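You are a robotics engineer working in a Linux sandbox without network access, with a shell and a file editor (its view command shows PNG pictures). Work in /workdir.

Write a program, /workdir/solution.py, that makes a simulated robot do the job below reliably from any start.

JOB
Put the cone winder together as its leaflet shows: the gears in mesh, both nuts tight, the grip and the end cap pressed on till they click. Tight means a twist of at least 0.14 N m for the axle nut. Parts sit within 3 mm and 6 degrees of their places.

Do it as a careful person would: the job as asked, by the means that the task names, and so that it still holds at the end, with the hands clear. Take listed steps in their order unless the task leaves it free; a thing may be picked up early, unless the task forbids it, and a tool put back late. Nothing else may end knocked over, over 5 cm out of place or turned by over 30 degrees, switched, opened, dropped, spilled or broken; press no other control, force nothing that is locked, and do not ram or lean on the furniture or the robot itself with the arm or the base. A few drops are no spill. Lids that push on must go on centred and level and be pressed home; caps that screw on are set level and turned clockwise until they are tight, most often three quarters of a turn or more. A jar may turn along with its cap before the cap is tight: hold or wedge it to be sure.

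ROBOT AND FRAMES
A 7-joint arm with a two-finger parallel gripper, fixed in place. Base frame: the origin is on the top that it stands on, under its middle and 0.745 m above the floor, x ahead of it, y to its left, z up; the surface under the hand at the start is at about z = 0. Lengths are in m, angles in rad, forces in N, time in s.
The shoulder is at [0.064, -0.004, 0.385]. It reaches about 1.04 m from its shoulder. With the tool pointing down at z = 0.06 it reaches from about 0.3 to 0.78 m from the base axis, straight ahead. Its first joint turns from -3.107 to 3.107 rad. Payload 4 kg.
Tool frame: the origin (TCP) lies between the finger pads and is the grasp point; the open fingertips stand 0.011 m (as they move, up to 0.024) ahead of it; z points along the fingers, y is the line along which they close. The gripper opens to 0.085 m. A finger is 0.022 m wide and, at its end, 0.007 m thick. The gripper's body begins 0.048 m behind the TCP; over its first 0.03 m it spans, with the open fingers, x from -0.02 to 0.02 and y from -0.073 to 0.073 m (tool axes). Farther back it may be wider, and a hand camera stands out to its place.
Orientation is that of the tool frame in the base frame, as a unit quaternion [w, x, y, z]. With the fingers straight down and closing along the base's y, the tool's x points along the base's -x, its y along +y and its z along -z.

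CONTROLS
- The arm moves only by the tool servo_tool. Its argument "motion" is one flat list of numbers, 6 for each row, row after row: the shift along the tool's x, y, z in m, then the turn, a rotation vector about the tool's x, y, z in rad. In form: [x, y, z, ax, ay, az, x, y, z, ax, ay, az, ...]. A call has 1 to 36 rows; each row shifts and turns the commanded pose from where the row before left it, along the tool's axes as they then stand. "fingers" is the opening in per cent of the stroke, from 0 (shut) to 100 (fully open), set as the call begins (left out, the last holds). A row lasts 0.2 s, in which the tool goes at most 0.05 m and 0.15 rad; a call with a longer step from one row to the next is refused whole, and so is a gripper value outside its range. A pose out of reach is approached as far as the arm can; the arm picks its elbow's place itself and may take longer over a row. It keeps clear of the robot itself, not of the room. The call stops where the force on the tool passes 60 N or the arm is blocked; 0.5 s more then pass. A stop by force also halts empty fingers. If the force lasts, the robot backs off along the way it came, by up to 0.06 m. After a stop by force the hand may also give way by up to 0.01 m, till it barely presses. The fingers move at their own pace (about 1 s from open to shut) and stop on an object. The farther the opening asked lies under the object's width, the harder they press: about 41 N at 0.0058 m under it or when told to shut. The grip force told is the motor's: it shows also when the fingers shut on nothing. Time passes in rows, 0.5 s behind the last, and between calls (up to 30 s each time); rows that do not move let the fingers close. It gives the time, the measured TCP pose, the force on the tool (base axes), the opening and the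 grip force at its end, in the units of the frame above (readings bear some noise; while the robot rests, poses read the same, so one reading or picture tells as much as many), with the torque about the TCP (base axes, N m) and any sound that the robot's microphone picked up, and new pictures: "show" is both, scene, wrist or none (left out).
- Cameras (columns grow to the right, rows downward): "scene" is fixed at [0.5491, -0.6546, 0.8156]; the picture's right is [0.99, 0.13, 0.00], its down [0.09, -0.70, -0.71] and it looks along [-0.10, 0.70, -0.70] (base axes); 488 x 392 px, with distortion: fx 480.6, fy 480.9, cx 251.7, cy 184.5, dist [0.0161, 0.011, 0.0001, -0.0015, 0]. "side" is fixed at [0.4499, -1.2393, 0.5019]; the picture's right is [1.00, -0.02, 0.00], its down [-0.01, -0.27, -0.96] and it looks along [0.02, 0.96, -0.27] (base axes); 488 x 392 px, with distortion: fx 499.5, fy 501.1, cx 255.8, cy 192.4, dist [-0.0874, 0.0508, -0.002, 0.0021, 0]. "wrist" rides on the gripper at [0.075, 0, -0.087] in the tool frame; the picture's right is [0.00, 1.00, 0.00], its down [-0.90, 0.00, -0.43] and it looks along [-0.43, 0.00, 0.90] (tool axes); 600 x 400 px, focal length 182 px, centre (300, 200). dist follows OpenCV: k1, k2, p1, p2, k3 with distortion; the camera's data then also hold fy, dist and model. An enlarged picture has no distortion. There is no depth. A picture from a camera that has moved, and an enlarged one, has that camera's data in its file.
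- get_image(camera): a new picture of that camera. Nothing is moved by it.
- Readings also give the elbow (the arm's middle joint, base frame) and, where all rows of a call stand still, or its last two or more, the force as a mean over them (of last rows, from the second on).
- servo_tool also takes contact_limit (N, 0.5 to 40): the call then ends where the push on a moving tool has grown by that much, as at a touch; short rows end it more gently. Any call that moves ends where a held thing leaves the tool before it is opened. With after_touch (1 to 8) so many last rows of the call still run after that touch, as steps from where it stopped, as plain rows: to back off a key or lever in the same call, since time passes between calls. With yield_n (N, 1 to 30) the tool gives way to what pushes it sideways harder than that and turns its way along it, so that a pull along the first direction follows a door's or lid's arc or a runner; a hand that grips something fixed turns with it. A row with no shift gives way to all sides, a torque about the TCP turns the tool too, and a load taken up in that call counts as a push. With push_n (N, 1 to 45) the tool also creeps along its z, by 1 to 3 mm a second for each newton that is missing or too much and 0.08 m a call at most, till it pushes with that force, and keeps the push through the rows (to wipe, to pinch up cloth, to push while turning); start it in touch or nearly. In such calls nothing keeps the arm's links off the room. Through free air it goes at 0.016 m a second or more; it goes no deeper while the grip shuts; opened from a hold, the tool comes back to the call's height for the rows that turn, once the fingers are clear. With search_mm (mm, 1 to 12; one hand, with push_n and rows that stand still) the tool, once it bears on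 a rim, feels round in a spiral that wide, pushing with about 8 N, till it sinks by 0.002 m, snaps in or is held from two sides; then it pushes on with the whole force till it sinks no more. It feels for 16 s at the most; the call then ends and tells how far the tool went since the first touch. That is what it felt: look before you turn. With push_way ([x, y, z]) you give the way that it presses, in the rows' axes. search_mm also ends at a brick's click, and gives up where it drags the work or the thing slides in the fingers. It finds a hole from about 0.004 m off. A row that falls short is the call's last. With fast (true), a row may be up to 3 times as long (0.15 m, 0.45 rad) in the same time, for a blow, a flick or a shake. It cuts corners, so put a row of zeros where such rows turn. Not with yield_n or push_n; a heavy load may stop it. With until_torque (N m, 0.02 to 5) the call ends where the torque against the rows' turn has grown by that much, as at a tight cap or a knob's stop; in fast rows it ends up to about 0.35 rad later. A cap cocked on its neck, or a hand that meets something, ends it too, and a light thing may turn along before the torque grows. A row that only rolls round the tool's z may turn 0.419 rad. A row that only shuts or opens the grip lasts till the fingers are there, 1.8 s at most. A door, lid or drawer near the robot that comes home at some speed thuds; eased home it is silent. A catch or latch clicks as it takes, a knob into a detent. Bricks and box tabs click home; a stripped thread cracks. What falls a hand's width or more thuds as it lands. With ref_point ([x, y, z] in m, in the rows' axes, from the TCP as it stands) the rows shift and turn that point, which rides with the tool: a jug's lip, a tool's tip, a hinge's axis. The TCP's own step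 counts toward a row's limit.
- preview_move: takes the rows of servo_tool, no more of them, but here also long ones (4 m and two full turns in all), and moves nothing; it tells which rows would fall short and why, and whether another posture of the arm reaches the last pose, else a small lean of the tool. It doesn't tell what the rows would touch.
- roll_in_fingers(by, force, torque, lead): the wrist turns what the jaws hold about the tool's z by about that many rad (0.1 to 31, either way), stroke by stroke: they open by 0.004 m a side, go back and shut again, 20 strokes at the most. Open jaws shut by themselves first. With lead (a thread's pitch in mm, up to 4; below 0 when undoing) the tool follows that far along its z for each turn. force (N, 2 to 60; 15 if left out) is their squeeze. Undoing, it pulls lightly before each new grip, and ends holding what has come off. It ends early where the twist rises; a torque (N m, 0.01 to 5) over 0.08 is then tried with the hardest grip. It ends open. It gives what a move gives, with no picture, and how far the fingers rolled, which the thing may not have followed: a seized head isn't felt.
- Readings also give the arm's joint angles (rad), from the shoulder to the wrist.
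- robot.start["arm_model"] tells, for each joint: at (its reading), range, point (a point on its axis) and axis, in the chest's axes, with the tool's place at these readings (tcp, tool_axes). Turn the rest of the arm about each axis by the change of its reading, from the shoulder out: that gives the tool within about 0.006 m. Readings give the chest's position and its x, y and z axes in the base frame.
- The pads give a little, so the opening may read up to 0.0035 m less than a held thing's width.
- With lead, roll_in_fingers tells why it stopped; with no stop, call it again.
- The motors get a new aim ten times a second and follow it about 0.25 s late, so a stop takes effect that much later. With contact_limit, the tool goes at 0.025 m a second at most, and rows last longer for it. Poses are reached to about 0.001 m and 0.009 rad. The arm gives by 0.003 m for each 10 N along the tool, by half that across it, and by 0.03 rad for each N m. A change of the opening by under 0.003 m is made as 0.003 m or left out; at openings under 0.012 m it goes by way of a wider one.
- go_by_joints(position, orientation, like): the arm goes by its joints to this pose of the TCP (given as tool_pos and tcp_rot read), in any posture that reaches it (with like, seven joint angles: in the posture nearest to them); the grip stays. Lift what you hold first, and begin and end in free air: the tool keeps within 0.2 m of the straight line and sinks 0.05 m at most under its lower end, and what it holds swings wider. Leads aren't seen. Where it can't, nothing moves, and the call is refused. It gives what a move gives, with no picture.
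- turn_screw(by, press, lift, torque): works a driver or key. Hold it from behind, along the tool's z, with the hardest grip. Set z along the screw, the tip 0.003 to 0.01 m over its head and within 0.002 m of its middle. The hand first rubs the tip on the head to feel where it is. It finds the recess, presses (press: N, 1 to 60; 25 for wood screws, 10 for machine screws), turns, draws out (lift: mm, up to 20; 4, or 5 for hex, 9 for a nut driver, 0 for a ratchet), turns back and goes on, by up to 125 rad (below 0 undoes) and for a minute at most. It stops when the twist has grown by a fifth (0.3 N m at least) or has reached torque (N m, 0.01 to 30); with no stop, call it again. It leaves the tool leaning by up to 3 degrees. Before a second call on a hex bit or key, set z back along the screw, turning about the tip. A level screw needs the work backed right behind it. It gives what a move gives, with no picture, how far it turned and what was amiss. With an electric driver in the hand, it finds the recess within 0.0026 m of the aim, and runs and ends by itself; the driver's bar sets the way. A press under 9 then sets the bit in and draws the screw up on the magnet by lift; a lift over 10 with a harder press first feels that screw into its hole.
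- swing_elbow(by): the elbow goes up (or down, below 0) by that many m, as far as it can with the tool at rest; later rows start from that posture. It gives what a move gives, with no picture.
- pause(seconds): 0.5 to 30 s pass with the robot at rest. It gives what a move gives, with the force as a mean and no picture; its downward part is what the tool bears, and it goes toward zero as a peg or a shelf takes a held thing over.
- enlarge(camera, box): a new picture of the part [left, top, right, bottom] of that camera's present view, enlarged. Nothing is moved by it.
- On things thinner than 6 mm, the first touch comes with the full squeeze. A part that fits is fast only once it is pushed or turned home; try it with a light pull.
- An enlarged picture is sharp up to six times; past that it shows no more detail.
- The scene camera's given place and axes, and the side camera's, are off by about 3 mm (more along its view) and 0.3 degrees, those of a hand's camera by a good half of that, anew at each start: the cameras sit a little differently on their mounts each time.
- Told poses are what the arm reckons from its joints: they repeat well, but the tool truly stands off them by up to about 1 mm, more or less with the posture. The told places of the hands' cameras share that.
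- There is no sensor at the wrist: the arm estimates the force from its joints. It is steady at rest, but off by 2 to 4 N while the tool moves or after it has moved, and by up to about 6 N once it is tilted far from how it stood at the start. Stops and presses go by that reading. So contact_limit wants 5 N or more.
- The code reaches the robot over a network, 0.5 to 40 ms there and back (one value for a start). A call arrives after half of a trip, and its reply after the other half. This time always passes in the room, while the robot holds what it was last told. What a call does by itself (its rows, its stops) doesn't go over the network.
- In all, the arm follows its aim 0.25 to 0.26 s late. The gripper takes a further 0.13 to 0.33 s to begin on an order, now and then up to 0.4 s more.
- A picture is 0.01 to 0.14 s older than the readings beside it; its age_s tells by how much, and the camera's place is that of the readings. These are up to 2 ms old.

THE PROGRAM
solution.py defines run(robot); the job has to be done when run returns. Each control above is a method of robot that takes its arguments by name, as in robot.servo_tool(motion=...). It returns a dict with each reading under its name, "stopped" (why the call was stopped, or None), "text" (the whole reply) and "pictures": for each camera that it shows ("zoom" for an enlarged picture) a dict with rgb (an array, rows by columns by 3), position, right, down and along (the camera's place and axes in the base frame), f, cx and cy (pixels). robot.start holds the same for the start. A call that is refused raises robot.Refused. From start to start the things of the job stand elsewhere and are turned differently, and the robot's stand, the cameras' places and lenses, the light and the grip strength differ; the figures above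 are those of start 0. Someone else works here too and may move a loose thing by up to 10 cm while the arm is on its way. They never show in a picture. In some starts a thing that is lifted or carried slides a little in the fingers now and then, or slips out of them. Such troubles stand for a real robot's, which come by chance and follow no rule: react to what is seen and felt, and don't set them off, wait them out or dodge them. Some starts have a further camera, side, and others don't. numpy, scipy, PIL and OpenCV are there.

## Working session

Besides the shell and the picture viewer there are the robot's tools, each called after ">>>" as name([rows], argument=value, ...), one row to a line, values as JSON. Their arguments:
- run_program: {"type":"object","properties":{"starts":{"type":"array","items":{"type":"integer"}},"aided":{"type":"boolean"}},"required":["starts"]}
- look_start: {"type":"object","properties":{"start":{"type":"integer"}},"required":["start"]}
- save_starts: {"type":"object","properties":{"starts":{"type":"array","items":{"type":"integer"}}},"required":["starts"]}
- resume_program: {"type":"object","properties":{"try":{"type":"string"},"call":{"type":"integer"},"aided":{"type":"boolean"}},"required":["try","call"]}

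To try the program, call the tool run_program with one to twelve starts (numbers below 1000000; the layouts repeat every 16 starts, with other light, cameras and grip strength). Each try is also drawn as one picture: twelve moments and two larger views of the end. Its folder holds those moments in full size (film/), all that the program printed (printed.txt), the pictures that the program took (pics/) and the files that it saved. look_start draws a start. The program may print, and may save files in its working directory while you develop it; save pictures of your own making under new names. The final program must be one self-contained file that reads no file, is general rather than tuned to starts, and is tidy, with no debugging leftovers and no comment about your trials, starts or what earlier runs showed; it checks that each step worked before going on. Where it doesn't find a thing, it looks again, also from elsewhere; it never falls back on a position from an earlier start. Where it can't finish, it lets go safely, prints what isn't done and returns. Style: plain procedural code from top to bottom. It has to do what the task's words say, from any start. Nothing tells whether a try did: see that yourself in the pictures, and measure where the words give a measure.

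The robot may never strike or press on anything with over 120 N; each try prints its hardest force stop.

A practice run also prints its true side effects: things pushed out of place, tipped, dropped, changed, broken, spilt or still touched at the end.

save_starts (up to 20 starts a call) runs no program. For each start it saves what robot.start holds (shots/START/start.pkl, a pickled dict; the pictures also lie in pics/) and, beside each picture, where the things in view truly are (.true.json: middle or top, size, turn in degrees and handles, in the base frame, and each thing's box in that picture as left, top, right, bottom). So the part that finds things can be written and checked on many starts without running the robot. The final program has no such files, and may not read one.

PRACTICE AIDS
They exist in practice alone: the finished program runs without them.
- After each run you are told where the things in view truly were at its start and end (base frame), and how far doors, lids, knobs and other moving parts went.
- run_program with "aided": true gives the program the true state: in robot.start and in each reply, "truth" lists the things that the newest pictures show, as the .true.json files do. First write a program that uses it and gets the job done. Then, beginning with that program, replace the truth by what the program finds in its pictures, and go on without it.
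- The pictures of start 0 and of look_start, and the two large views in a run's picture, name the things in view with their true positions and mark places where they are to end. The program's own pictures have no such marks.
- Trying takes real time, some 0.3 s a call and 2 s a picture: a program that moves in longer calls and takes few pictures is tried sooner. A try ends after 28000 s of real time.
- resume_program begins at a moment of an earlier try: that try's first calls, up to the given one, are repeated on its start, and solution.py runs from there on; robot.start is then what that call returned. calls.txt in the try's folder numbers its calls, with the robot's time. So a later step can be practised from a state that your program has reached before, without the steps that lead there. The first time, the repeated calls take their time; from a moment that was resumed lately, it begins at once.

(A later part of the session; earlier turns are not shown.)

```bash
cd /workdir; cat src/85_fit.py; cat build.py; cat dev/full.py
```

```text
# ---------------------------------------------------------------- fitting parts to their pins

def on_board(at, height, yaw=0.0):
    return now.board @ level(np.r_[at, height] * MM, yaw)


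def seats_for(step):
    """The poses in which a step's part may end. A gear's teeth fall between those of the gear before it."""
    kind, seat = step.kind, on_board(step.pin, step.seat)
    if kind is CRANK:
        return [seat]
    if kind is GUIDE:
        return [seat, spun(seat, PI)]
    if kind is IDLER or kind is SPINDLE:
        gear_before = of_kind(step.after)[0]
        turn = PI + (PI - step.after.repeats * yaw_of(inv(now.board) @ gear_before.T)) / kind.repeats
        return [spun(seat, turn + tooth * 2 * PI / kind.repeats) for tooth in range(kind.repeats)]
    if kind is GRIP:
        seat = level(apply(of_kind(CRANK)[0].T, np.r_[step.pin, 0] * MM) * (1, 1, 0) + (0, 0, step.seat * MM))
    return [spun(seat, yaw) for yaw in ALL_ROUND]


def above_seat(part, step):
    """How far a part stands above its seat; infinite if it is not on its pin."""
    seat = seats_for(step)[0]
    return (part.T - seat)[2, 3] if apart(part.T, seat) < 0.005 and lean_of(part.T) < 0.15 else np.inf


def pin_shift(step, top):
    """How far the top of a step's pin stands from where it is thought to be."""
    base = of_kind(step.after)[0] if step.kind in (GRIP, CONE) else None
    model = PIN_ON_CRANK_MODEL if step.kind is GRIP else base.kind.model if base else BOARD_MODEL
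    T, picture = base.T if base else now.board, snap(top - (0, 0, 0.008), 0.06)
    seen, score, _ = fit(model, T, [picture], [0.001, 0.001, 0.0002], near_covers(top, base), search=8)
    return pose((seen - T)[:3, 3] * (score > 0.3))


def stand_back(G):
    """A pose behind G from which the camera sees past the held part, as low as is clear."""
    kind, things = now.held.kind, obstacles()
    body = np.r_[hand_skin(kind.width), apply(now.grasp, kind.skin)]
    way = [G @ pose((-back, 0, 0)) for back in np.linspace(0, kind.radius + 0.02, 5)]
    swept = np.concatenate([apply(U, body) for U in way])
    clear = (lift for lift in np.arange(0, 0.1, 0.01) if clearance(things, swept + (0, 0, lift), 0.008) >= 0.008)
    return raised(way[-1], next(clear, 0.1))


def find_mesh(seat):
    """While a gear's teeth stand on its neighbour's, lifts it, turns it a little and tries again."""
    for step in (1, -1, 2, -2, 3, -3, 4, -4, 0):
        if not 0.003 < (now.held.T - seat)[2, 3] < 0.0145:
            return
        move(raised(now.aim, (seat - now.held.T)[2, 3] + 0.015), 0.005)
        G = spun(seat, step * 2 * PI / now.held.kind.repeats / 9) @ inv(now.grasp)
        move(raised(G, 0.015))
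        feel_to(G, 6)


def lower_on(step):
    """Carries the held part to its pin and lowers it. True if it came down to its seat; if not,
    it is drawn off the pin again."""
    part, kind = now.held, now.held.kind
    hands = ranked([seat @ inv(now.grasp) for seat in seats_for(step)], part)
    if not hands:
        return False
    seat = hands[0] @ now.grasp
    clear = (step.top - step.seat) * MM
    back = stand_back(raised(hands[0], clear + 0.012))
    if not travel(raised(back, max(0.0, OVER_PARTS - (back @ now.grasp)[2, 3]))):
        return False
    take_stock(snap(seat[:3, 3], 0.26))
    move(stand_back(raised(hands[0], clear + 0.012)))
    seat = pin_shift(step, raised(seat, clear)[:3, 3]) @ seat
    if not measure_held() or lean_of(now.grasp) < PI - 0.2:
        return False
    G, meshes = seat @ inv(now.grasp), kind is IDLER or kind is SPINDLE
    move(raised(G, max(now.aim[2, 3] - G[2, 3], clear + 0.008)))
    move(raised(G, clear + 0.003), 0.015)
    feel_to(G)
    if (part.T - seat)[2, 3] > kind.proud + 0.002:
        measure_held()
    if (part.T - seat)[2, 3] > (0.0135 if meshes else kind.proud + 0.002):
        servo([now.aim] * 2, push_n=10, search_mm=3)
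    if meshes:
        find_mesh(seat)
    if (part.T - seat)[2, 3] < kind.proud + 0.004:
        return True
    move(raised(now.aim, max(0.0, step.top * MM + 0.015 - part.T[2, 3])), 0.01)
    return False


def measure_on_pin(part, seat):
    """Measures a part that is thought to be at a seat. True if it shows well there."""
    kind = part.kind
    part.T = level(seat[:3, 3], yaw_of(part.T))
    picture = close_up(part)
    covers = [(BOARD_MODEL, now.board), *near_covers(seat[:3, 3], part)]
    T = level(seat[:3, 3], yaw_of(best_of(kind.model, spins(kind, part.T), picture, 6, covers)[0]))
    spread = [0.0005, 0.0005, 0.003, 0, 0, 0.05 * (kind.repeats > 0)]
    T, score, _ = fit(kind.model, T, [picture], spread, covers, search=10)
    if score > 0.5 * kind.shows:
        part.T = by_crank_pin(T, picture) if kind is CRANK else T
    return score > 0.5 * kind.shows


def measure_gear(kind):
    """Measures how a fitted gear is turned."""
    step = next(step for step in STEPS if step.kind is kind)
    measure_on_pin(of_kind(kind)[0], on_board(step.pin, step.seat))


def check(part, step, proud=0.0):
    """Looks at a part that has been left on its pin. If it doesn't show there, it has to be looked for."""
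    if part.kind is GRIP:
        measure_gear(CRANK)
    part.merit = 3.0
    if not measure_on_pin(part, raised(seats_for(step)[0], proud)):
        mislay(part)


def put_on(part, step):
    """Takes a loose part to its pin and leaves it there. A part that can't go there as it is held
    is put down, to be taken afresh. False if the hand could not get hold of it."""
    if step.after in (CRANK, IDLER):
        gear_top = raised(of_kind(step.after)[0].T, 0.13)[:3, 3]
        travel(hand_pose(gear_top, bearing_of(gear_top)))
        measure_gear(step.after)
    if not pick_up(part, seats_for(step)):
        return False
    if lean_of(now.grasp) > PI - 0.1 and lower_on(step):
        let_go()
        check(part, step, part.kind.proud)
    else:
        set_down()
    return True


def press_till_click(part, seat):
    """Presses on top of a part with the shut fingertips, harder and harder. True once it has clicked."""
    top = raised(seat, part.kind.height)[:3, 3]
    set_fingers(0)
    G = go_over(ranked([hand_pose(top, yaw) @ pose((0, 0, -fingertip(0))) for yaw in ALL_ROUND], part), part.kind)
    if G is not None:
        move(raised(G, 0.012))
        feel_to(raised(G, -0.002), 6)
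        for depth in np.arange(0.003, 0.0125, 0.0015):
            if not now.clicked and now.reading["wrist_force"][2] < 34:
                move(raised(G, -depth))
        move(raised(G, 0.05), 0.015)
    set_fingers(opening_for(part))
    return now.clicked


def tighten(nut, seat):
    """Runs a nut down its thread with the fingers. True when it bears the full twist."""
    T, tight = raised(seat, np.clip((nut.T - seat)[2, 3], 0, NUT.proud)), False
    set_fingers(opening_for(nut))
    G = go_over(ranked([top_grasp(NUT, T, yaw) for yaw in ALL_ROUND], nut), NUT)
    if G is None:
        return False
    if move(raised(G, 0.02)) and feel_to(G):
        for _ in range(5):
            if not tight:
                note(now.robot.roll_in_fingers(by=25, force=15, torque=0.25, lead=1))
                now.aim, tight = tool(), "torque asked for" in (now.reading["stopped"] or "")
        set_fingers(opening_for(nut))
    move(over(now.aim, NUT))
    return tight


def install(step):
    """Carries out one step, looking each time at how far it has got: the part is put on its pin,
    made fast if it has to be, and seen to sit at its seat."""
    kind, fast, misses = step.kind, not step.kind.proud, 0
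    now.clicked = False
    for _ in range(24):
        part = find(kind)
        height = above_seat(part, step)
        try:
            if fast and abs(height) < 0.0035:
                part.fitted = True
                return
            if kind.proud and height < kind.proud + 0.004:
                fast = (tighten if kind is NUT else press_till_click)(part, seats_for(step)[0])
                if fast or kind is not NUT:
                    check(part, step)
                else:
                    mislay(part)  # a nut that never gets tight may be upside down
            elif not put_on(part, step):
                misses += 1
                if misses % 3 == 0:
                    make_room(part)
        except Slipped:
            move(raised(now.aim, 0.03))
    raise RuntimeError(f"the {kind.name} could not be fitted")
"""python3 build.py final | dev NAME : builds /workdir/dev/lib.py from src and writes solution.py"""
import glob,sys,re
s=''.join(open(f).read() for f in sorted(glob.glob('/workdir/src/*.py')))
s=s.rstrip('\n')+'\n'
open('/workdir/dev/lib.py','w').write(s)
if len(sys.argv)>1 and sys.argv[1]=='final': open('/workdir/solution.py','w').write(s)
elif len(sys.argv)>2: open('/workdir/solution.py','w').write(f"import sys; sys.path.insert(0,'/workdir/dev')\nfrom {sys.argv[2]} import run\n")
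from wrap import *
import lib,functools,traceback
def f3(v,k=1e3,n=1): return np.round(np.asarray(v)*k,n).tolist()
def brief(v):
    if isinstance(v,SimpleNamespace): return getattr(v,'name',None) or (v.kind.name if hasattr(v,'kind') else 'pic')
    if isinstance(v,np.ndarray) and v.shape==(4,4): return f"T{f3(v[:3,3])} yaw {np.degrees(yaw_of(v)):.1f} lean {np.degrees(lean_of(v)):.1f}"
    if isinstance(v,np.ndarray): return f3(v)
    if isinstance(v,list): return f"[{len(v)}]"
    if isinstance(v,tuple): return tuple(brief(u) for u in v)
    if isinstance(v,(float,np.floating)): return round(float(v),4)
    return v
def truths(kind): return [t for t in (now.robot.truth or []) if NAMES.get(t['name']) is kind]
def true_of(part):
    c=truths(part.kind)
    if not c: return ''
    m=apply(part.T,(0,0,part.kind.height/2)); t=min(c,key=lambda t:norm(t['centre']-m))
    return f"TRUE-d {f3(t['centre']-m)} yaw {t['yaw']} tilt {t['tilt']}"
last=[None]; QUIET=False
def traced(name,after=None):
    fn=getattr(lib,name)
    def w(*a,**k):
        b=(now.grasp.copy() if now.held else None,now.held,len(now.parts)); t=time.process_time()
        r=fn(*a,**k)
        log('##',now.robot.n,round(now.reading['clock']),name,*[brief(v) for v in a],'->',brief(r),*(after(a,r,b) if after else ()))
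        return r
    setattr(lib,name,w)
SC=[0]; _fit=lib.fit
def fit(*a,**k):
    r=_fit(*a,**k); SC[0]=r[1]; return r
lib.fit=fit
_snap=lib.snap
def snap(*a): last[0]=_snap(*a); return last[0]
lib.snap=snap
def bare(p): p=SimpleNamespace(**vars(p)); p.slopes={}; return p
def state(): return dict(board=now.board,leaflet=now.leaflet,table=now.table,parts=[(p.kind.name,p.T,p.fitted,p.on_table) for p in now.parts],truth=now.robot.truth)
def shown(part,extra=None):
    n=dump(draw(last[0],[(part.kind.model,part.T,())]))
    pickle.dump((part.kind.name,part.T,bare(last[0]),now.held is part,part.fitted,now.board,extra),open(f'dbg_{n:03d}.pkl','wb')); return 'dbg',n
def a_held(a,r,b):
    p=now.held; return 'score',round(SC[0],2),'grasp',f3(now.grasp[:3,3]),'d',f3((now.grasp-b[0])[:3,3]),f3(turn_of(now.grasp@inv(b[0])),57.3),true_of(p),*shown(p,(b[0],p.width))
def a_lies(a,r,b):
    kind,pics,mid=a; p=part_of(kind,r[0],r[1],False)
    n=dump(np.hstack([draw(q,[(kind.model,r[0],())])[:,100:500] for q in pics]))
    pickle.dump((kind.name,[bare(q) for q in pics],mid,state()),open(f'lie_{n:03d}.pkl','wb'))
    return 'low',f3(lowest(p)),true_of(p),'dbg',n
_note=lib.note
def note(reading):
    p=now.held
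    try: _note(reading)
    except Slipped:
        log('## LOST',now.robot.n,p.kind.name,brief(tool()),'board',f3(apply(inv(now.board),tool()[:3,3]))); QUIET or print('LOST',now.robot.n,p.kind.name,f3(tool()[2,3]))
        raise
lib.note=note
traced('find_board'); traced('survey',lambda a,r,b:[p.kind.name[:4] for p in now.parts]); traced('find',lambda a,r,b:(brief(r.T),)); traced('go_over'); traced('pick_up'); traced('set_down'); traced('pin_shift')
traced('lower_on',lambda a,r,b:('left',f3(b[1].T[2,3]-a[0].seat*MM))); traced('tighten'); traced('press_till_click'); traced('mislay'); traced('make_room'); traced('how_it_lies',a_lies)
traced('inspect',lambda a,r,b:('added' if len(now.parts)>b[2] else 'no',))
traced('measure_loose',lambda a,r,b:(brief(a[0].T),true_of(a[0]),*shown(a[0])))
traced('measure_held',a_held)
traced('measure_on_pin',lambda a,r,b:('score',round(SC[0],2),f3((a[0].T-a[1])[:3,3]),round(np.degrees(yaw_of(inv(now.board)@a[0].T)),1),true_of(a[0]),*shown(a[0])))
def run(robot):
    t=time.time()
    try: lib.run(Logged(robot))
    except Exception: print(traceback.format_exc()[-900:])
    print('calls',now.robot.n,'sim',now.reading['clock'],'real',round(time.time()-t))
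```

```bash
cd /workdir; cat src/30_match.py; grep -n "def by_crank_pin" -A22 src/70_find.py; grep -n "def spins" -A10 src/*.py; grep -n "def near_covers" -A10 src/*.py; grep -n "def of_kind" -A8 src/*.py; grep -n "def best_of" -A12 src/*.py
```

```text
# ---------------------------------------------------------------- matching models to pictures

def pixels(picture, points):
    seen = apply(inv(picture.T), points)
    return seen[..., :2] / np.maximum(seen[..., 2:], 1e-3) * picture.f + picture.centre


def inside(picture, uv, margin):
    return (uv > margin).all(-1) & (uv < np.array(picture.rgb.shape[1::-1]) - 1 - margin).all(-1)


def sample(image, uv):
    uv = uv.astype(np.float32)
    return cv2.remap(image, uv[..., 0], uv[..., 1], cv2.INTER_LINEAR)


def hidden(model, eye, points):
    """Which points the model hides from the eye; all in the model's own frame."""
    height = np.sum((eye - model.quads[:, 0]) * model.normals, 1)
    front = height > 0
    quads, rays = model.quads[front] - eye, points - eye
    sides = np.cross(quads, np.roll(quads, -1, 1))
    hit = rays @ model.normals[front].T + height[front] < -0.3 * MM
    for k in range(4):
        hit &= rays @ sides[:, k].T <= 0
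    return hit.any(1)


def outline(model, T, picture, covers=()):
    """The edge points of a model at pose T that a picture shows: where they are on the model
    and in the picture, their normals there, and the length in pixels that each stands for."""
    eye = picture.T[:3, 3]
    own_eye = apply(inv(T), eye)
    facing = np.einsum("ijk,ik->ij", model.faces, own_eye - model.points) > 0
    i = np.flatnonzero((facing[:, 0] != facing[:, 1]) | (facing[:, 0] & model.crease))
    i = i[inside(picture, pixels(picture, apply(T, model.points[i])), 3)]
    for cover, U in [*picture.fingers, *covers, (model, T)]:
        i = i[~hidden(cover, apply(inv(U), eye), apply(inv(U) @ T, model.points[i]))]
    points = model.points[i]
    uv = pixels(picture, apply(T, points))
    step = (pixels(picture, apply(T, points + 1e-4 * model.along[i])) - uv) * 1e4
    scale = norm(step, axis=1) + 1e-9
    return SimpleNamespace(points=points, uv=uv, weight=scale * model.length[i],
                           normal=np.c_[-step[:, 1], step[:, 0]] / scale[:, None])


def contrast(picture, uv, normal, blur):
    """How steeply the picture changes at uv (edge points by trials), across and along the edge."""
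    if blur not in picture.slopes:
        image = cv2.GaussianBlur(np.sqrt(picture.rgb.astype(np.float32) + 4), (0, 0), blur)
        picture.slopes[blur] = [cv2.Sobel(image, cv2.CV_32F, *way, scale=blur / 8)
                                for way in ((1, 0), (0, 1))]
    gx, gy = (sample(slope, uv) for slope in picture.slopes[blur])
    nx, ny = normal.T[:, :, None, None].astype(np.float32)
    return norm(gx * nx + gy * ny, axis=-1), norm(gy * nx - gx * ny, axis=-1)


def best_shift(picture, edge, reach, step=2.0, blur=1.5):
    """The best agreement (up to 1) of an outline with the picture's edges within `reach`
    pixels, and the shift that gives it."""
    if len(edge.uv) < 8:
        return 0.0, np.zeros(2)
    some = slice(None, None, len(edge.uv) // (150 if reach else 2000) + 1)
    steps = np.arange(-reach, reach + 0.1, step)
    shifts = np.stack(np.meshgrid(steps, steps), -1).reshape(-1, 2)
    across, along = contrast(picture, edge.uv[some, None] + shifts, edge.normal[some], blur)
    agreement = (across ** 2 - along ** 2) / (across ** 2 + along ** 2 + 0.12 ** 2)
    score = np.average(agreement * (0.6 + 0.4 * across / (across + 0.6)), 0, edge.weight[some])
    return score.max(), shifts[np.argmax(score)]


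def match_score(model, T, picture, covers=()):
    return best_shift(picture, outline(model, T, picture, covers), 0, blur=1.2)[0]


def nearest_edges(picture, uv, normal, reach):
    """The nearest edge along each normal, in pixels, and how far it can be trusted."""
    steps = np.arange(-reach - 0.5, reach + 0.6, 0.5)
    across, along = contrast(picture, uv[:, None] + steps[:, None] * normal[:, None], normal, 1.0)
    before, here, after = across[:, :-2], across[:, 1:-1], across[:, 2:]
    peak = (here >= before) & (here > after) & (here > 1.5 * along[:, 1:-1])
    merit = peak * here / (here + 0.25) * np.exp(-(steps[1:-1] / reach) ** 2)
    best = np.arange(len(uv)), np.argmax(merit, 1)
    a, b, c = before[best], here[best], after[best]
    offset = steps[1:-1][best[1]] + 0.25 * np.clip((a - c) / (a - 2 * b + c - 1e-9), -1, 1)
    return offset, (merit[best] > 0) * b ** 2 / (b ** 2 + 0.15 ** 2)


def fit(model, T, pictures, spread, covers=(), search=0, reaches=(5, 3, 2.5), frame=None):
    """Draws a model's pose T to the edges in the pictures. `spread` tells how far it may be off
    along and about the axes of `frame`; six more numbers do the same for the camera's mount.
    Returns the pose, its score and the correction of the mount."""
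    frame = pose(T[:3, 3]) if frame is None else frame
    spread = np.r_[spread, np.zeros(12 - len(spread))]
    free = np.eye(12)[spread > 0] * spread

    def corrected(x):
        change = x @ free
        moved = frame @ pose(change[:3], change[3:6]) @ inv(frame) @ T
        return moved, pose(change[6:9], change[9:])

    def as_seen(x):
        moved, mount = corrected(x)
        return [p.eye @ inv(p.eye @ mount) @ moved for p in pictures]

    def misfit(x):
        misses = np.concatenate([
            trust * np.sum((pixels(picture, apply(U, edge.points)) - edge.uv) * edge.normal, 1)
            for picture, U, (edge, trust) in zip(pictures, as_seen(x), found)])
        soft = np.sign(misses) * reach / 3 * np.sqrt(np.log1p((misses * 3 / reach) ** 2))
        return np.r_[soft, 2 * x]

    x = np.zeros(len(free))
    for reach in reaches:
        found = []
        for picture, U in zip(pictures, as_seen(x)):
            edge, trust = outline(model, U, picture, covers), 0.0
            if len(edge.uv) >= 8:
                if search:
                    edge.uv = edge.uv + best_shift(picture, edge, search)[1]
                offset, trust = nearest_edges(picture, edge.uv, edge.normal, reach)
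                edge.uv = edge.uv + offset[:, None] * edge.normal
            found.append((edge, np.sqrt(trust * np.minimum(edge.weight, 6) / 6)))
        x, search = least_squares(misfit, x, max_nfev=10, method="lm").x, 0
    score = np.mean([match_score(model, U, p, covers) for p, U in zip(pictures, as_seen(x))])
    moved, mount = corrected(x)
    return moved, score, mount

src/70_find.py:86:def spins(kind, T):
src/70_find.py-87-    """A pose turned about the part's axis in steps, over one repeat of its outline."""
src/70_find.py-88-    if not kind.repeats:
src/70_find.py-89-        return [T]
src/70_find.py-90-    steps = 18 if kind is GUIDE else 8
src/70_find.py-91-    return [spun(T, a * 2 * PI / kind.repeats) for a in np.arange(steps) / steps - 0.5]
src/70_find.py-92-
src/70_find.py-93-
src/70_find.py-94-def of_kind(kind):
src/70_find.py-95-    return [part for part in now.parts if part.kind is kind]
src/70_find.py-96-
src/70_find.py:106:def near_covers(point, but=None):
src/70_find.py-107-    return covers_of(part for part in now.parts if part is not but and norm(part.T[:3, 3] - point) < 0.15)
src/70_find.py-108-
src/70_find.py-109-
src/70_find.py-110-def usable_pixels(picture, covers):
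src/70_find.py-111-    """Where a picture shows the kit's end of the table, not hidden by the fingers, the leaflet or a cover."""
src/70_find.py-112-    rows, columns = np.indices(picture.rgb.shape[:2])
src/70_find.py-113-    points = cast(picture, np.stack([columns, rows], -1), 0)
src/70_find.py-114-    usable = in_view(picture, points) & (np.abs(apply(inv(now.board), points)).max(-1) < 0.44)
src/70_find.py-115-    for model, T in [(LEAFLET_MODEL, now.leaflet), *covers]:
src/70_find.py-116-        usable &= ~binary_fill_holes(silhouette(model, T, picture))
src/70_find.py:94:def of_kind(kind):
src/70_find.py-95-    return [part for part in now.parts if part.kind is kind]
src/70_find.py-96-
src/70_find.py-97-
src/70_find.py-98-def loose_parts(kind):
src/70_find.py-99-    return [part for part in of_kind(kind) if not part.fitted]
src/70_find.py-100-
src/70_find.py-101-
src/70_find.py-102-def covers_of(parts):
src/70_find.py:78:def best_of(model, poses, picture, search, covers=()):
src/70_find.py-79-    """Of several poses, the one whose outline matches best, shifted level to its match."""
src/70_find.py-80-    score, shift, T = max(((*best_shift(picture, outline(model, T, picture, covers), search), T)
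src/70_find.py-81-                           for T in poses), key=lambda found: found[0])
src/70_find.py-82-    middle = apply(T, model.points.mean(0))
src/70_find.py-83-    return pose(cast(picture, pixels(picture, middle) + shift, middle[2]) - middle) @ T, score
src/70_find.py-84-
src/70_find.py-85-
src/70_find.py-86-def spins(kind, T):
src/70_find.py-87-    """A pose turned about the part's axis in steps, over one repeat of its outline."""
src/70_find.py-88-    if not kind.repeats:
src/70_find.py-89-        return [T]
src/70_find.py-90-    steps = 18 if kind is GUIDE else 8
```

```bash
cd /workdir; cat dev/wrap.py; cat dev/cone.py; ls runs | tail -30; tail -5 runs/042_start2015/calls.txt; ls runs/042_start2015
```

```text
import numpy as np, pickle, time, cv2, lib
from lib import *
from PIL import Image
NAMES={'white spacer collar':COLLAR,'large crank gear':CRANK,'dark idler gear':IDLER,'geared spindle':SPINDLE,'empty green card cone':CONE,'yarn guide':GUIDE,'blue tension roller':ROLLER,'axle nut':NUT,'red crank grip':GRIP,'black end cap':CAP}
def log(*a):
    with open('log.txt','a') as f: print(*a,file=f)
class Logged:
    def __init__(s,robot): s.r=robot; s.start=robot.start; s.Refused=robot.Refused; s.n=0; s.truth=robot.start.get('truth'); s.all=list(s.truth or [])
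    def __getattr__(s,name):
        def call(**kw):
            show={k:(v if k not in('motion','position','orientation','like','box') else len(v)//6 if k=='motion' else '') for k,v in kw.items() if k not in('position','orientation','like','box')}
            try: r=getattr(s.r,name)(**kw)
            except s.Refused as e: log('REFUSED',name,show,e); raise
            s.n+=1
            if r.get('truth') is not None: s.truth=r['truth']
            skip=('chest','elbow','joints','tcp_rot','mean force','moment')
            log(s.n,name,show,'' if name in('enlarge','get_image') else ' | '.join(l for l in r['text'].split('\n') if not l.startswith(skip)).replace('wrist_force','F').replace('finger_','').replace('gripper_force','grip').replace('joint angles','q').replace('tool_pos','p').replace('clock','t'))
            return r
        return call
def draw(pic,items,k=1):
    im=cv2.resize(pic.rgb,None,fx=k,fy=k,interpolation=cv2.INTER_CUBIC)
    for model,T,covers in items:
        for u in outline(model,T,pic,covers).uv: cv2.circle(im,tuple(int(round(v)) for v in ((u+.5)*k-.5)*8),5,(255,0,255),-1,cv2.LINE_AA,3)
    return im
count=[0]
def dump(im):
    count[0]+=1; Image.fromarray(im).save(f"dbg_{count[0]:03d}.jpg",quality=90); return count[0]
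from full import *
import full
def run(robot):
    robot=Logged(robot); lib.begin(robot); now.board=lib.find_board(); lib.survey()
    for sq in (5,6.5,8):
        part=lib.find(CONE); CONE.squeeze=sq*MM
        if not lib.pick_up(part): print('nopick'); continue
        r=now.reading; print(sq,'gap',r['finger_gap'],'grip',r['gripper_force'],f3(now.grasp[:3,3]))
        lib.measure_held(); print('   ',f3(now.grasp[:3,3]),round(SC[0],2),true_of(part))
        feel_to(raised(now.aim,-lowest(part)-.001),6); lib.let_go(); part.on_table=True; part.T=level(part.T[:3,3]*(1,1,0))
    move(raised(now.aim,.1)); robot.get_image(camera='scene')
037_start1007
037_start1008
037_start1009
037_start1010
037_start1011
037_start1012
038_start193
038_start199
038_start201
038_start202
038_start205
038_start206
039_start209
040_start205
041_start210
041_start215
041_start218
041_start221
042_start2000
042_start2001
042_start2002
042_start2003
042_start2004
042_start2005
042_start2006
042_start2007
042_start2008
042_start2013
042_start2014
042_start2015
449 949.9 s servo_tool
450 951.2 s servo_tool
451 952.5 s servo_tool
452 952.6 s enlarge
453 953.8 s servo_tool
calls.txt
film
film.png
pics
printed.txt
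solution.py
```

```bash
cd /workdir; grep -n "by_crank_pin" src/*.py; grep -n "def by_crank_pin" -A14 src/75_search.py src/70_find.py; cat src/70_find.py | sed -n 1,78p; cat dev/latedrop.py
```

```text
src/75_search.py:63:def by_crank_pin(T, picture):
src/75_search.py:126:        T = by_crank_pin(T, pictures[0])
src/80_handle.py:163:        part.T = by_crank_pin(part.T, picture)
src/85_fit.py:104:        part.T = by_crank_pin(T, picture) if kind is CRANK else T
src/75_search.py:63:def by_crank_pin(T, picture):
src/75_search.py-64-    """Turns the crank gear's pose by whole teeth till its pin, bare or with the grip on it, is where
src/75_search.py-65-    the picture shows it."""
src/75_search.py-66-    def score(U):
src/75_search.py-67-        edges = (outline(PIN_ON_CRANK_MODEL, U, picture),
src/75_search.py-68-                 outline(GRIP.model, U @ pose(np.r_[CRANK_PIN, 12.5] * MM), picture))
src/75_search.py-69-        return max(best_shift(picture, edge, 2, 1, 1.2)[0] for edge in edges)
src/75_search.py-70-
src/75_search.py-71-    return max((spun(T, tooth * PI / 16) for tooth in range(32)), key=score)
src/75_search.py-72-
src/75_search.py-73-
src/75_search.py-74-def by_cap_bore(T, pictures):
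src/75_search.py-75-    """The end cap's pose, turned end for end if its dark bore and groove show better that way."""
src/75_search.py-76-    def darkness(U, picture):
src/75_search.py-77-        rings = lathe([(1.5, 0), (6.5, 0), (9, 6), (9, 10.3), (9, 7.8), (9, 8.3), (9, 8.8)])

# ---------------------------------------------------------------- finding the parts

LOOKOUTS = [(-0.22, -0.2), (0, -0.2), (0.22, -0.2), (0.22, 0.1), (0, 0.05), (-0.22, 0.1)]
MORE_LOOKOUTS = [(x, y) for y in (0, -0.17, 0.2, -0.34) for x in (-0.11, 0.11, 0.32, -0.32)]
CELL = 0.005


def tints(rgb):
    """Red over green, blue over green and brightness, as logarithms."""
    red, green, blue = np.moveaxis(np.log(rgb.astype(np.float32) + 8), -1, 0)
    return np.stack([red - green, blue - green, (red + green + blue) / 3], -1)


def table_tint(picture):
    """The colour of the table round the board."""
    points = ground(now.board[:3, 3], 0.25, 0.005)
    x, y, _ = np.abs(apply(inv(now.board), points)).transpose(2, 0, 1)
    beside = in_view(picture, points) & (x < 0.2) & (y > 0.07) & (y < 0.14)
    return np.median(sample(tints(picture.rgb), pixels(picture, points))[beside], 0)


def scale_of(picture):
    """Pixels to the metre at the table."""
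    return picture.f * -picture.T[2, 2] / picture.T[2, 3]


def median_around(tint, chosen, reach):
    """The median of the chosen tints within `reach` pixels. The others, set to black and white in turn, cancel."""
    gain, checks = np.float32([200, 200, 50]), np.indices(chosen.shape).sum(0)[..., None] % 2 * 255
    coded = np.uint8(np.where(chosen[..., None], np.clip(tint * gain + 128.5, 1, 254), checks))
    median = cv2.medianBlur(coded, 2 * int(min(reach, 100)) + 1)
    return (np.float32(median) - 128) / gain * (median % 255 > 0)


def against_table(picture):
    """The picture's tints less those of the table, in two layers: one for the light that falls by
    the board, one for the warmer or cooler light round each pixel."""
    tint = tints(cv2.GaussianBlur(picture.rgb, (0, 0), 0.8)) - now.table
    usable = usable_pixels(picture, [(SLAB_MODEL, now.board)])
    bare = ((norm(tint[..., :2], axis=-1) < 0.07) + 0.005) * usable
    if bare.mean() > 0.1:
        tint[..., 2] -= np.median(tint[bare > 1, 2])
    greyish = usable & (np.abs(tint[..., 0] - tint[..., 1]) < 0.5) & (np.abs(tint[..., 0] + tint[..., 1]) < 0.12)
    local = tint - median_around(tint, greyish, 0.03 * scale_of(picture))
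    light, weight = (cv2.GaussianBlur(np.float32(image), (0, 0), 0.02 * scale_of(picture))
                     for image in (tint[..., 2] * bare, bare))
    tint[..., 2] -= light / np.maximum(weight, 0.002)
    return np.array([tint, local])


def likeness(kind, tint):
    """How much each pixel looks like a kind of part in either layer of tints, from 0 to 1."""
    hue, brightness = kind.tint[:2], kind.tint[2]
    depth = norm(hue)
    if depth < 0.1:
        plain = np.exp(-0.5 * (norm(tint[..., :2] - hue, axis=-1) / 0.08) ** 2)
        return np.max(plain * np.clip(2 * tint[..., 2] / brightness - 0.4, 0, 1), 0)
    along, across = tint[..., :2] @ hue / depth, tint[..., :2] @ (-hue[1], hue[0]) / depth
    return np.exp(-0.5 * np.min((np.log(np.maximum(along / depth, 0.01)) / 0.5) ** 2
                                + (across / (0.03 + 0.15 * depth)) ** 2
                                + ((tint[..., 2] - brightness) / (0.5 + depth)) ** 2, 0))


def silhouette(model, T, picture):
    mask = np.zeros(picture.rgb.shape[:2], np.uint8)
    for quad in np.round(np.clip(pixels(picture, apply(T, model.quads)), -9e3, 9e3)).astype(np.int32):
        cv2.fillConvexPoly(mask, quad, 1)
    return mask > 0


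def cast(picture, uv, height):
    """The points at a height that pixels look at."""
    rays = np.concatenate([(uv - picture.centre) / picture.f, 1 + 0 * uv[..., :1]], -1) @ picture.T[:3, :3].T
    return picture.T[:3, 3] + rays * (height - picture.T[2, 3]) / np.minimum(rays[..., 2:], -1e-3)


def best_of(model, poses, picture, search, covers=()):
from full import *
import full
full.QUIET=True
def drop(part,rng):
    kind=part.kind; part.fitted=False
    if not lib.pick_up(part): return 'nopick'
    for _ in range(30):
        at=(rng.uniform(-.15,.22),rng.uniform(-.16,.08),0); P=apply(now.board,at)
        tilt=rng.choice([0,.3,.5,-.3]); G=hand_pose(P+(0,0,rng.uniform(.25,.27)),bearing_of(P)+rng.uniform(-1.5,1.5),tilt)
        if roughly_in_reach(G) and posture(G) is not None and lib.travel(G): break
    now.held=None; set_fingers(part.width+.02); servo([now.aim]*4); lib.mislay(part)
    now.robot.get_image(camera='scene')
    tr=[(f3(apply(inv(now.board),t['centre']),n=0),t['tilt']) for t in truths(kind)]
    log('## DROPPED',kind.name,tr); return str(tr)
def run(robot):
    robot=Logged(robot); t=time.time(); lib.begin(robot)
    try:
        now.board=lib.find_board(); lib.survey()
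        rng=np.random.default_rng(int(abs(now.board[0,3]*1e7))%100000)
        for step in STEPS: lib.install(step)
        for k in (-1,-1,-2,-1):
            step=STEPS[k]; n=robot.n
            try: out=drop(of_kind(step.kind)[0],rng)
            except Slipped: out='slip'
            print(step.kind.name[:4],out,end=' '); lib.install(step); print(robot.n-n); log('## STEP',0,'done',step.name,robot.n-n)
    except Exception as e: print(str(e) if isinstance(e,RuntimeError) else traceback.format_exc()[-600:])
    lib.withdraw()
    print('calls',now.robot.n,'sim',now.reading['clock'],'real',round(time.time()-t))
```

```bash
cd /workdir; sed -n 100,243p src/70_find.py; cat src/75_search.py
```

```text
def covers_of(parts):
    return [(part.kind.model, part.T) for part in parts]


def near_covers(point, but=None):
    return covers_of(part for part in now.parts if part is not but and norm(part.T[:3, 3] - point) < 0.15)


def usable_pixels(picture, covers):
    """Where a picture shows the kit's end of the table, not hidden by the fingers, the leaflet or a cover."""
    rows, columns = np.indices(picture.rgb.shape[:2])
    points = cast(picture, np.stack([columns, rows], -1), 0)
    usable = in_view(picture, points) & (np.abs(apply(inv(now.board), points)).max(-1) < 0.44)
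    for model, T in [(LEAFLET_MODEL, now.leaflet), *covers]:
        usable &= ~binary_fill_holes(silhouette(model, T, picture))
    return usable


def grown(mask, by):
    return cv2.dilate(np.uint8(mask), np.ones((2 * int(by) + 1,) * 2)) > 0


def patches(alike, size, count):
    """The middles of patches of about `size` pixels' radius that stand out in a likeness, best first."""
    blobs = cv2.GaussianBlur(alike, (0, 0), 0.5 * size) - cv2.GaussianBlur(alike, (0, 0), 1.5 * size)
    found = []
    while len(found) < count and blobs.max() > 0.08:
        row, column = np.unravel_index(np.argmax(blobs), blobs.shape)
        cv2.circle(blobs, (int(column), int(row)), int(2 * size), 0, -1)
        found.append(np.array([column, row]))
    return found


def patch_size(kind, picture):
    return scale_of(picture) * max(kind.radius, 0.2 * kind.height)


def colour_match(kind, T, picture, alike):
    """How much better the part's colour fills its silhouette than the rim round it."""
    shape = silhouette(kind.model, T, picture)
    rim = grown(shape, 0.004 * scale_of(picture)) & ~shape
    return alike[shape].mean() - alike[rim].mean() if shape.any() and rim.any() else 0.0


def bores(picture, tint, usable):
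    """Dark dots in a light, colourless rim. A white collar on a pale table shows little else."""
    size = 0.004 * scale_of(picture)
    disc = cv2.getStructuringElement(cv2.MORPH_ELLIPSE, (2 * int(1.5 * size) + 1,) * 2)
    rim = cv2.morphologyEx(tint[..., 2], cv2.MORPH_CLOSE, disc)
    plain = norm(cv2.blur(tint, disc.shape)[..., :2], axis=-1) < 0.12
    return patches(np.float32((rim - tint[..., 2]) * (rim > -0.1) * plain * usable), size, 4)


def sightings(kind, picture, tint, usable):
    """Where a picture shows parts of one kind standing on the table, each with a merit near 1 or more."""
    alike, size, found = np.float32(likeness(kind, tint) * usable), patch_size(kind, picture), []
    for uv in patches(alike, size, 10) + (bores(picture, tint[1], usable) if kind is COLLAR else []):
        places = [cast(picture, uv, z) * (1, 1, 0) for z in np.arange(0.5 * kind.height, 0, -0.04)]
        poses = [T for place in places for T in spins(kind, level(place))]
        T, score = best_of(kind.model, poses, picture, 2 * int(0.4 * size + 2))
        if score < 0.35 * kind.shows:
            continue
        T = best_of(kind.model, spins(kind, T), picture, 6)[0]
        spread = [0.005, 0.005, 0, 0, 0, 0.1 * (kind.repeats > 0)]
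        T, score, _ = fit(kind.model, T, [picture], spread, reaches=(4, 3, 2.5))
        if in_view(picture, apply(T, kind.skin)).mean() < 0.8:
            continue
        merit = score / kind.shows + 0.6 * colour_match(kind, T, picture, alike)
        if merit > 0.92 and usable[silhouette(kind.model, T, picture)].mean() > 0.5:
            found.append(part_of(kind, T, merit, on_table=True))
    return sorted(found, key=lambda part: -part.merit)


def is_gone(part, picture, usable):
    """Whether the picture has a clear view of a part's place, and the part isn't there."""
    kind = part.kind
    if not in_view(picture, apply(part.T, kind.skin)).all():
        return False
    if usable[silhouette(kind.model, part.T, picture)].mean() < 0.8:
        return False
    score = best_shift(picture, outline(kind.model, part.T, picture), 0.002 * scale_of(picture), 1)[0]
    return score < 0.55 * kind.shows


def take_stock(picture):
    """Brings the list of parts that stand on the table, and the map of other clutter, up to date."""
    tint = against_table(picture)
    standing = [part for part in now.parts if part.on_table]
    now.parts = [part for part in now.parts if not part.on_table]
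    usable = usable_pixels(picture, [(SLAB_MODEL, now.board), *covers_of(now.parts)])
    for kind in KINDS:
        seen = sightings(kind, picture, tint, usable)
        for part in seen + [part for part in standing if part.kind is kind]:
            if any(apart(part.T, other.T) < kind.radius for other in now.parts if other is not now.held):
                continue
            if not any(part is new for new in seen) and is_gone(part, picture, usable):
                mislay(part)
            else:
                now.parts.append(part)
        for part in of_kind(kind):
            usable &= ~binary_fill_holes(silhouette(kind.model, part.T, picture))

    seen = in_view(picture, now.ground)
    uv = np.round(pixels(picture, now.ground[seen])).astype(int)
    coloured = norm(cv2.blur(tint[0], (3, 3))[..., :2], axis=-1) > 0.1
    now.clutter[seen] = (coloured & ~grown(~usable, 0.006 * scale_of(picture)))[uv[:, 1], uv[:, 0]]


def measure_leaflet(pictures):
    """The leaflet's pose. Its printed frame looks like its edge, so several places are tried."""
    T = fit(LEAFLET_MODEL, now.leaflet, pictures, [0.02, 0.02, 0, 0, 0, 0.05], search=20, reaches=(6, 4, 3))[0]
    fits = (fit(LEAFLET_MODEL, T @ pose((x, 0, 0)), pictures, [0.01, 0.005, 0, 0, 0, 0.02], reaches=(5, 3))
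            for x in np.linspace(-0.016, 0.016, 5))
    return max(fits, key=lambda found: found[1])[0]


def look_over(lookouts):
    pictures = []
    for x, y in lookouts:
        point = apply(now.board, (x, y, 0))
        look_down(point)
        pictures.append(snap(point, 0.42))
    return pictures


def survey():
    """Looks over the table round the board, for the leaflet and the loose parts."""
    now.leaflet = now.board @ pose((0, 0.148, 0))
    pictures = look_over(LOOKOUTS)
    now.table = table_tint(pictures[-2])
    now.leaflet = measure_leaflet(pictures[-3:])
    now.ground = ground(now.board[:3, 3], 0.5, CELL)
    now.clutter = np.zeros(now.ground.shape[:2], bool)
    for picture in pictures:
        take_stock(picture)
    for lookout in MORE_LOOKOUTS:
        if any(len(of_kind(kind)) < kind.count for kind in KINDS):
            take_stock(*look_over([lookout]))
    now.foreign = cKDTree(np.r_[now.ground[now.clutter], [(0, 0, 0)]])
    # The table's edges aren't known, but what lies between things that stand on it is table too.
    things = [apply(now.board, BOARD_SKIN), *(apply(part.T, part.kind.skin) for part in now.parts)]
    now.tabletop = Delaunay(np.concatenate(things)[::7, :2]).find_simplex(now.ground[..., :2]) >= 0


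# ---------------------------------------------------------------- searching for moved and fallen parts

FLOORS = np.array([0, 18, 40]) * MM  # the table, the board and the face of a fitted gear
LEANS = ((0.2, 8), (0.45, 12), (0.8, 16), (1.2, 24), (1.57, 36), (1.75, 36), (2.2, 16), (2.7, 8))


def stray_colour(kind, picture):
    """Above 0 where a pixel looks like a kind of part, below 0 where it doesn't, and 0 where a known
    part is. Small parts may lie on the fitted crank gear."""
    known = [part for part in now.parts if not (part.fitted and part.kind is CRANK and kind.size < 0.05)]
    return np.float32((likeness(kind, against_table(picture)) - 0.25) * usable_pixels(picture, covers_of(known)))


def stray_patches(kind, picture):
    """Where a picture shows patches of a part's colour that do not belong to the neighbouring kits."""
    found = patches(1.3 * np.maximum(stray_colour(kind, picture), 0), patch_size(kind, picture), 6)
    places = [cast(picture, uv, min(kind.radius, 0.02)) for uv in found]
    return [place for place in places
            if now.foreign.query_ball_point(place * (1, 1, 0), 0.012, return_length=True) < 6]


def crossing(eyes, points):
    """The point nearest to the lines from each eye through its point."""
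    rays = [(point - eye) / norm(point - eye) for eye, point in zip(eyes, points)]
    across = [np.eye(3) - np.outer(ray, ray) for ray in rays]
    return np.linalg.lstsq(sum(across), sum(A @ eye for A, eye in zip(across, eyes)), rcond=None)[0]


def attitudes(kind, middle, leans, rolls):
    """Poses round a part's middle that lean by each angle in so many directions."""
    return [spun(level(middle, bearing) @ pose(turn=(0, lean, 0)) @ pose(-kind.middle), roll)
            for lean, count in leans for bearing in np.arange(count) * 2 * PI / count
            for roll in np.arange(0, PI, PI / rolls if kind is GUIDE else PI)]


def spectrum_of(picture, colour):
    """A picture's edges and a map of colour, both at a third of their size and Fourier transformed."""
    small = cv2.GaussianBlur(np.sqrt(picture.rgb.astype(np.float32) + 4), (0, 0), 2.5)[1::3, 1::3]
    gy, gx = np.gradient(small, axis=(0, 1))
    edges = np.sum((gx + 1j * gy) ** 2, -1) / (np.sum(gx ** 2 + gy ** 2, -1) + 0.15 ** 2)
    return np.fft.fft2([edges, 0.9 * colour[1::3, 1::3]])


def likeliest_place(kind, T, pictures, spectra, heights):
    """Shifts a pose, resting at one of the heights, to where the pictures agree best with the part's
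    outline and colour. Gives that agreement and the pose."""
    middle, step = apply(T, kind.middle), 2.5 / scale_of(pictures[0])
    rest = middle[2] - apply(T, kind.skin)[:, 2].min()
    places = np.reshape([ground(middle, 0.4 * kind.size + 0.005, step, rest + z) for z in heights], (-1, 3))
    total = np.zeros(len(places))
    for picture, spectrum in zip(pictures, spectra):
        edge, stamp = outline(kind.model, T, picture), np.zeros_like(spectrum)
        np.add.at(stamp[0], tuple(np.int32(edge.uv.T[::-1] / 3)), edge.weight * (edge.normal @ (1, 1j)) ** 2)
        stamp[1] = silhouette(kind.model, T, picture)[1::3, 1::3]
        scores = np.fft.ifft2(np.sum(spectrum * np.conj(np.fft.fft2(stamp)), 0)).real
        across, down = np.int32(np.round((pixels(picture, places) - pixels(picture, middle)) / 3)).T
        total += scores[down % scores.shape[0], across % scores.shape[1]] - 0.15 * edge.weight.sum()
    return total.max(), pose(places[np.argmax(total)] - middle) @ T


def by_crank_pin(T, picture):
    """Turns the crank gear's pose by whole teeth till its pin, bare or with the grip on it, is where
    the picture shows it."""
    def score(U):
        edges = (outline(PIN_ON_CRANK_MODEL, U, picture),
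                 outline(GRIP.model, U @ pose(np.r_[CRANK_PIN, 12.5] * MM), picture))
        return max(best_shift(picture, edge, 2, 1, 1.2)[0] for edge in edges)

    return max((spun(T, tooth * PI / 16) for tooth in range(32)), key=score)


def by_cap_bore(T, pictures):
    """The end cap's pose, turned end for end if its dark bore and groove show better that way."""
    def darkness(U, picture):
        rings = lathe([(1.5, 0), (6.5, 0), (9, 6), (9, 10.3), (9, 7.8), (9, 8.3), (9, 8.8)])
        shade = sample(tints(picture.rgb)[..., 2], pixels(picture, apply(U, rings)))
        eye = apply(inv(U), picture.T[:3, 3])
        facing = rings[2] @ (eye * (1, 1, 0)) / 0.009 / norm(eye) > 0.6
        bore = np.median(shade[1]) - np.median(shade[0]) - 0.3
        groove = shade[2:4].min(0) - shade[4:].min(0)
        return bore * (eye[2] < -0.4 * norm(eye)) + groove[facing].sum() / 4

    return max((T, end_for_end(CAP, T)), key=lambda U: sum(darkness(U, picture) for picture in pictures))


def how_it_lies(kind, pictures, middle):
    """The pose of a part that two pictures show near `middle`, and its merit. A part that stands
    straight on a floor is the likelier."""
    covers = [(BOARD_MODEL, now.board), (SLAB_MODEL, now.board), *near_covers(middle)]
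    colours = [stray_colour(kind, picture) for picture in pictures]
    spectra = [spectrum_of(*view) for view in zip(pictures, colours)]

    def likeliest(poses, heights, count):
        placed = [likeliest_place(kind, T, pictures, spectra, heights) for T in poses]
        return [T for _, T in sorted(placed, key=lambda found: -found[0])[:count]]

    def refined(T, spread, favour):
        if kind.repeats > 2:
            T = max(spins(kind, T), key=lambda U: sum(best_shift(p, outline(kind.model, U, p), 4)[0]
                                                      for p in pictures))
        T, score, _ = fit(kind.model, T, pictures, [0.01, 0.01, *spread, 0.15 * (kind.repeats > 0)],
                          covers, 6, (7, 5, 3), T @ pose(kind.middle))
        evidence, merit = 0.0, score / kind.shows
        for picture, colour in zip(pictures, colours):
            evidence += (score - 0.5 * kind.shows) * outline(kind.model, T, picture, covers).weight.sum()
            evidence += 0.2 * colour[silhouette(kind.model, T, picture)].sum()
            merit += 0.3 * colour_match(kind, T, picture, colour)
        return favour * evidence, merit, T

    straight, heights = attitudes(kind, middle, ((0, 1), (PI, 1)), 12), np.arange(0, 0.045, 0.003)
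    leaning = likeliest(straight + attitudes(kind, middle, LEANS, 4), heights, 24)
    lying = likeliest(attitudes(kind, middle, ((PI / 2, 24),), 4), heights, 6)
    found = [refined(T, (0.01, 0.15, 0.15), 1.0) for T in likeliest(leaning, heights, 8) + likeliest(lying, heights, 4)]
    found += [refined(T, (0.0007, 0, 0), 1.1) for floor in FLOORS
              for T in likeliest(likeliest(straight, [floor], 6), [floor], 2)]
    evidence, merit, T = max(found, key=lambda choice: choice[0])
    for _ in range(6):
        nudged = [T @ pose(kind.middle, 0.11 * turn) @ pose(-kind.middle) for turn in np.r_[np.eye(3), -np.eye(3)]]
        best = max((refined(U, (0.01, 0.15, 0.15), 1.0) for U in nudged), key=lambda choice: choice[0])
        if best[0] <= evidence:
            break
        evidence, merit, T = best
    if kind is CRANK:
        T = by_crank_pin(T, pictures[0])
    if kind is CAP:
        T = by_cap_bore(T, pictures)
    return T, merit


def behind_leaflet(picture, place):
    eye, place = apply(inv(now.leaflet), [picture.T[:3, 3], place])
    return place[1] > 0 and hidden(LEAFLET_MODEL, eye, place + [(-0.008, 0, 0), (0.008, 0, 0)]).any()


def inspect(kind, place):
    """Looks at a patch of a part's colour from two sides. If it is such a part, it is listed."""
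    pictures, points = [], []
    for turn in (-1.3, 1.3, 0, 2.4, -2.4):
        if len(pictures) < 2 and look_down(place + 0.06 * heading(bearing_of(place) + turn), turn=turn):
            picture = snap(place, kind.size + 0.14)
            point = min(stray_patches(kind, picture), key=lambda point: norm(point - place), default=None)
            if point is not None and norm(point - place) < 0.06 and not behind_leaflet(picture, place):
                points.append(point)
                pictures.append(snap(point, 2.6 * kind.size))
    if len(pictures) < 2:
        return
    middle = crossing([picture.T[:3, 3] for picture in pictures], points)
    if not -0.02 < middle[2] < 0.15:
        return
    part = part_of(kind, *how_it_lies(kind, pictures, middle), on_table=False)
    if part.merit < 0.85 or lowest(part) < -0.005:
        return
    if kind in REVERSIBLE and lean_of(part.T) > 2.4:
        part.T = end_for_end(kind, part.T)
    if lean_of(part.T) < 0.08:
        part.T = level(apply(part.T, kind.middle) - kind.middle, yaw_of(part.T))
    floor = FLOORS[np.argmin(np.abs(FLOORS - lowest(part)))]
    if abs(floor - lowest(part)) < 0.003 or lowest(part) < 0:
        part.T = raised(part.T, floor - lowest(part))
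    if has_fallen(part):
        around_waist = kind.skin[np.abs(kind.skin[:, 2] - kind.waist) < 0.012]
        part.width = 2 * norm(around_waist[:, :2], axis=1).max()
    part.merit += 1  # a stray part may be in the way, so it is taken before the others
    now.parts.append(part)


def search(kind, points, wanted):
    """Looks from over one point after another, until so many parts of a kind are known."""
    for point in points:
        if len(of_kind(kind)) < wanted and look_down(point):
            picture = snap(point, 0.36)
            for place in stray_patches(kind, picture)[:3]:
                if len(of_kind(kind)) < wanted:
                    inspect(kind, place)
            take_stock(picture)


def find(kind):
    """The likeliest loose part of a kind. Parts that have gone astray are first looked for round
    where they were last; if none of the kind is known, the whole table is searched."""
    for _ in range(len(now.mislaid)):
        lost, place = now.mislaid.pop()
        search(lost, [place] + [place + 0.13 * heading(a * 2 * PI / 5) for a in range(5)], lost.count)
    grid = [apply(now.board, (x, y, 0)) for x, y in MORE_LOOKOUTS]
    search(kind, grid, len(of_kind(kind)) - len(loose_parts(kind)) + 1)
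    if not loose_parts(kind):
        raise RuntimeError(f"the {kind.name} was not found")
    return max(loose_parts(kind), key=lambda part: part.merit)
```

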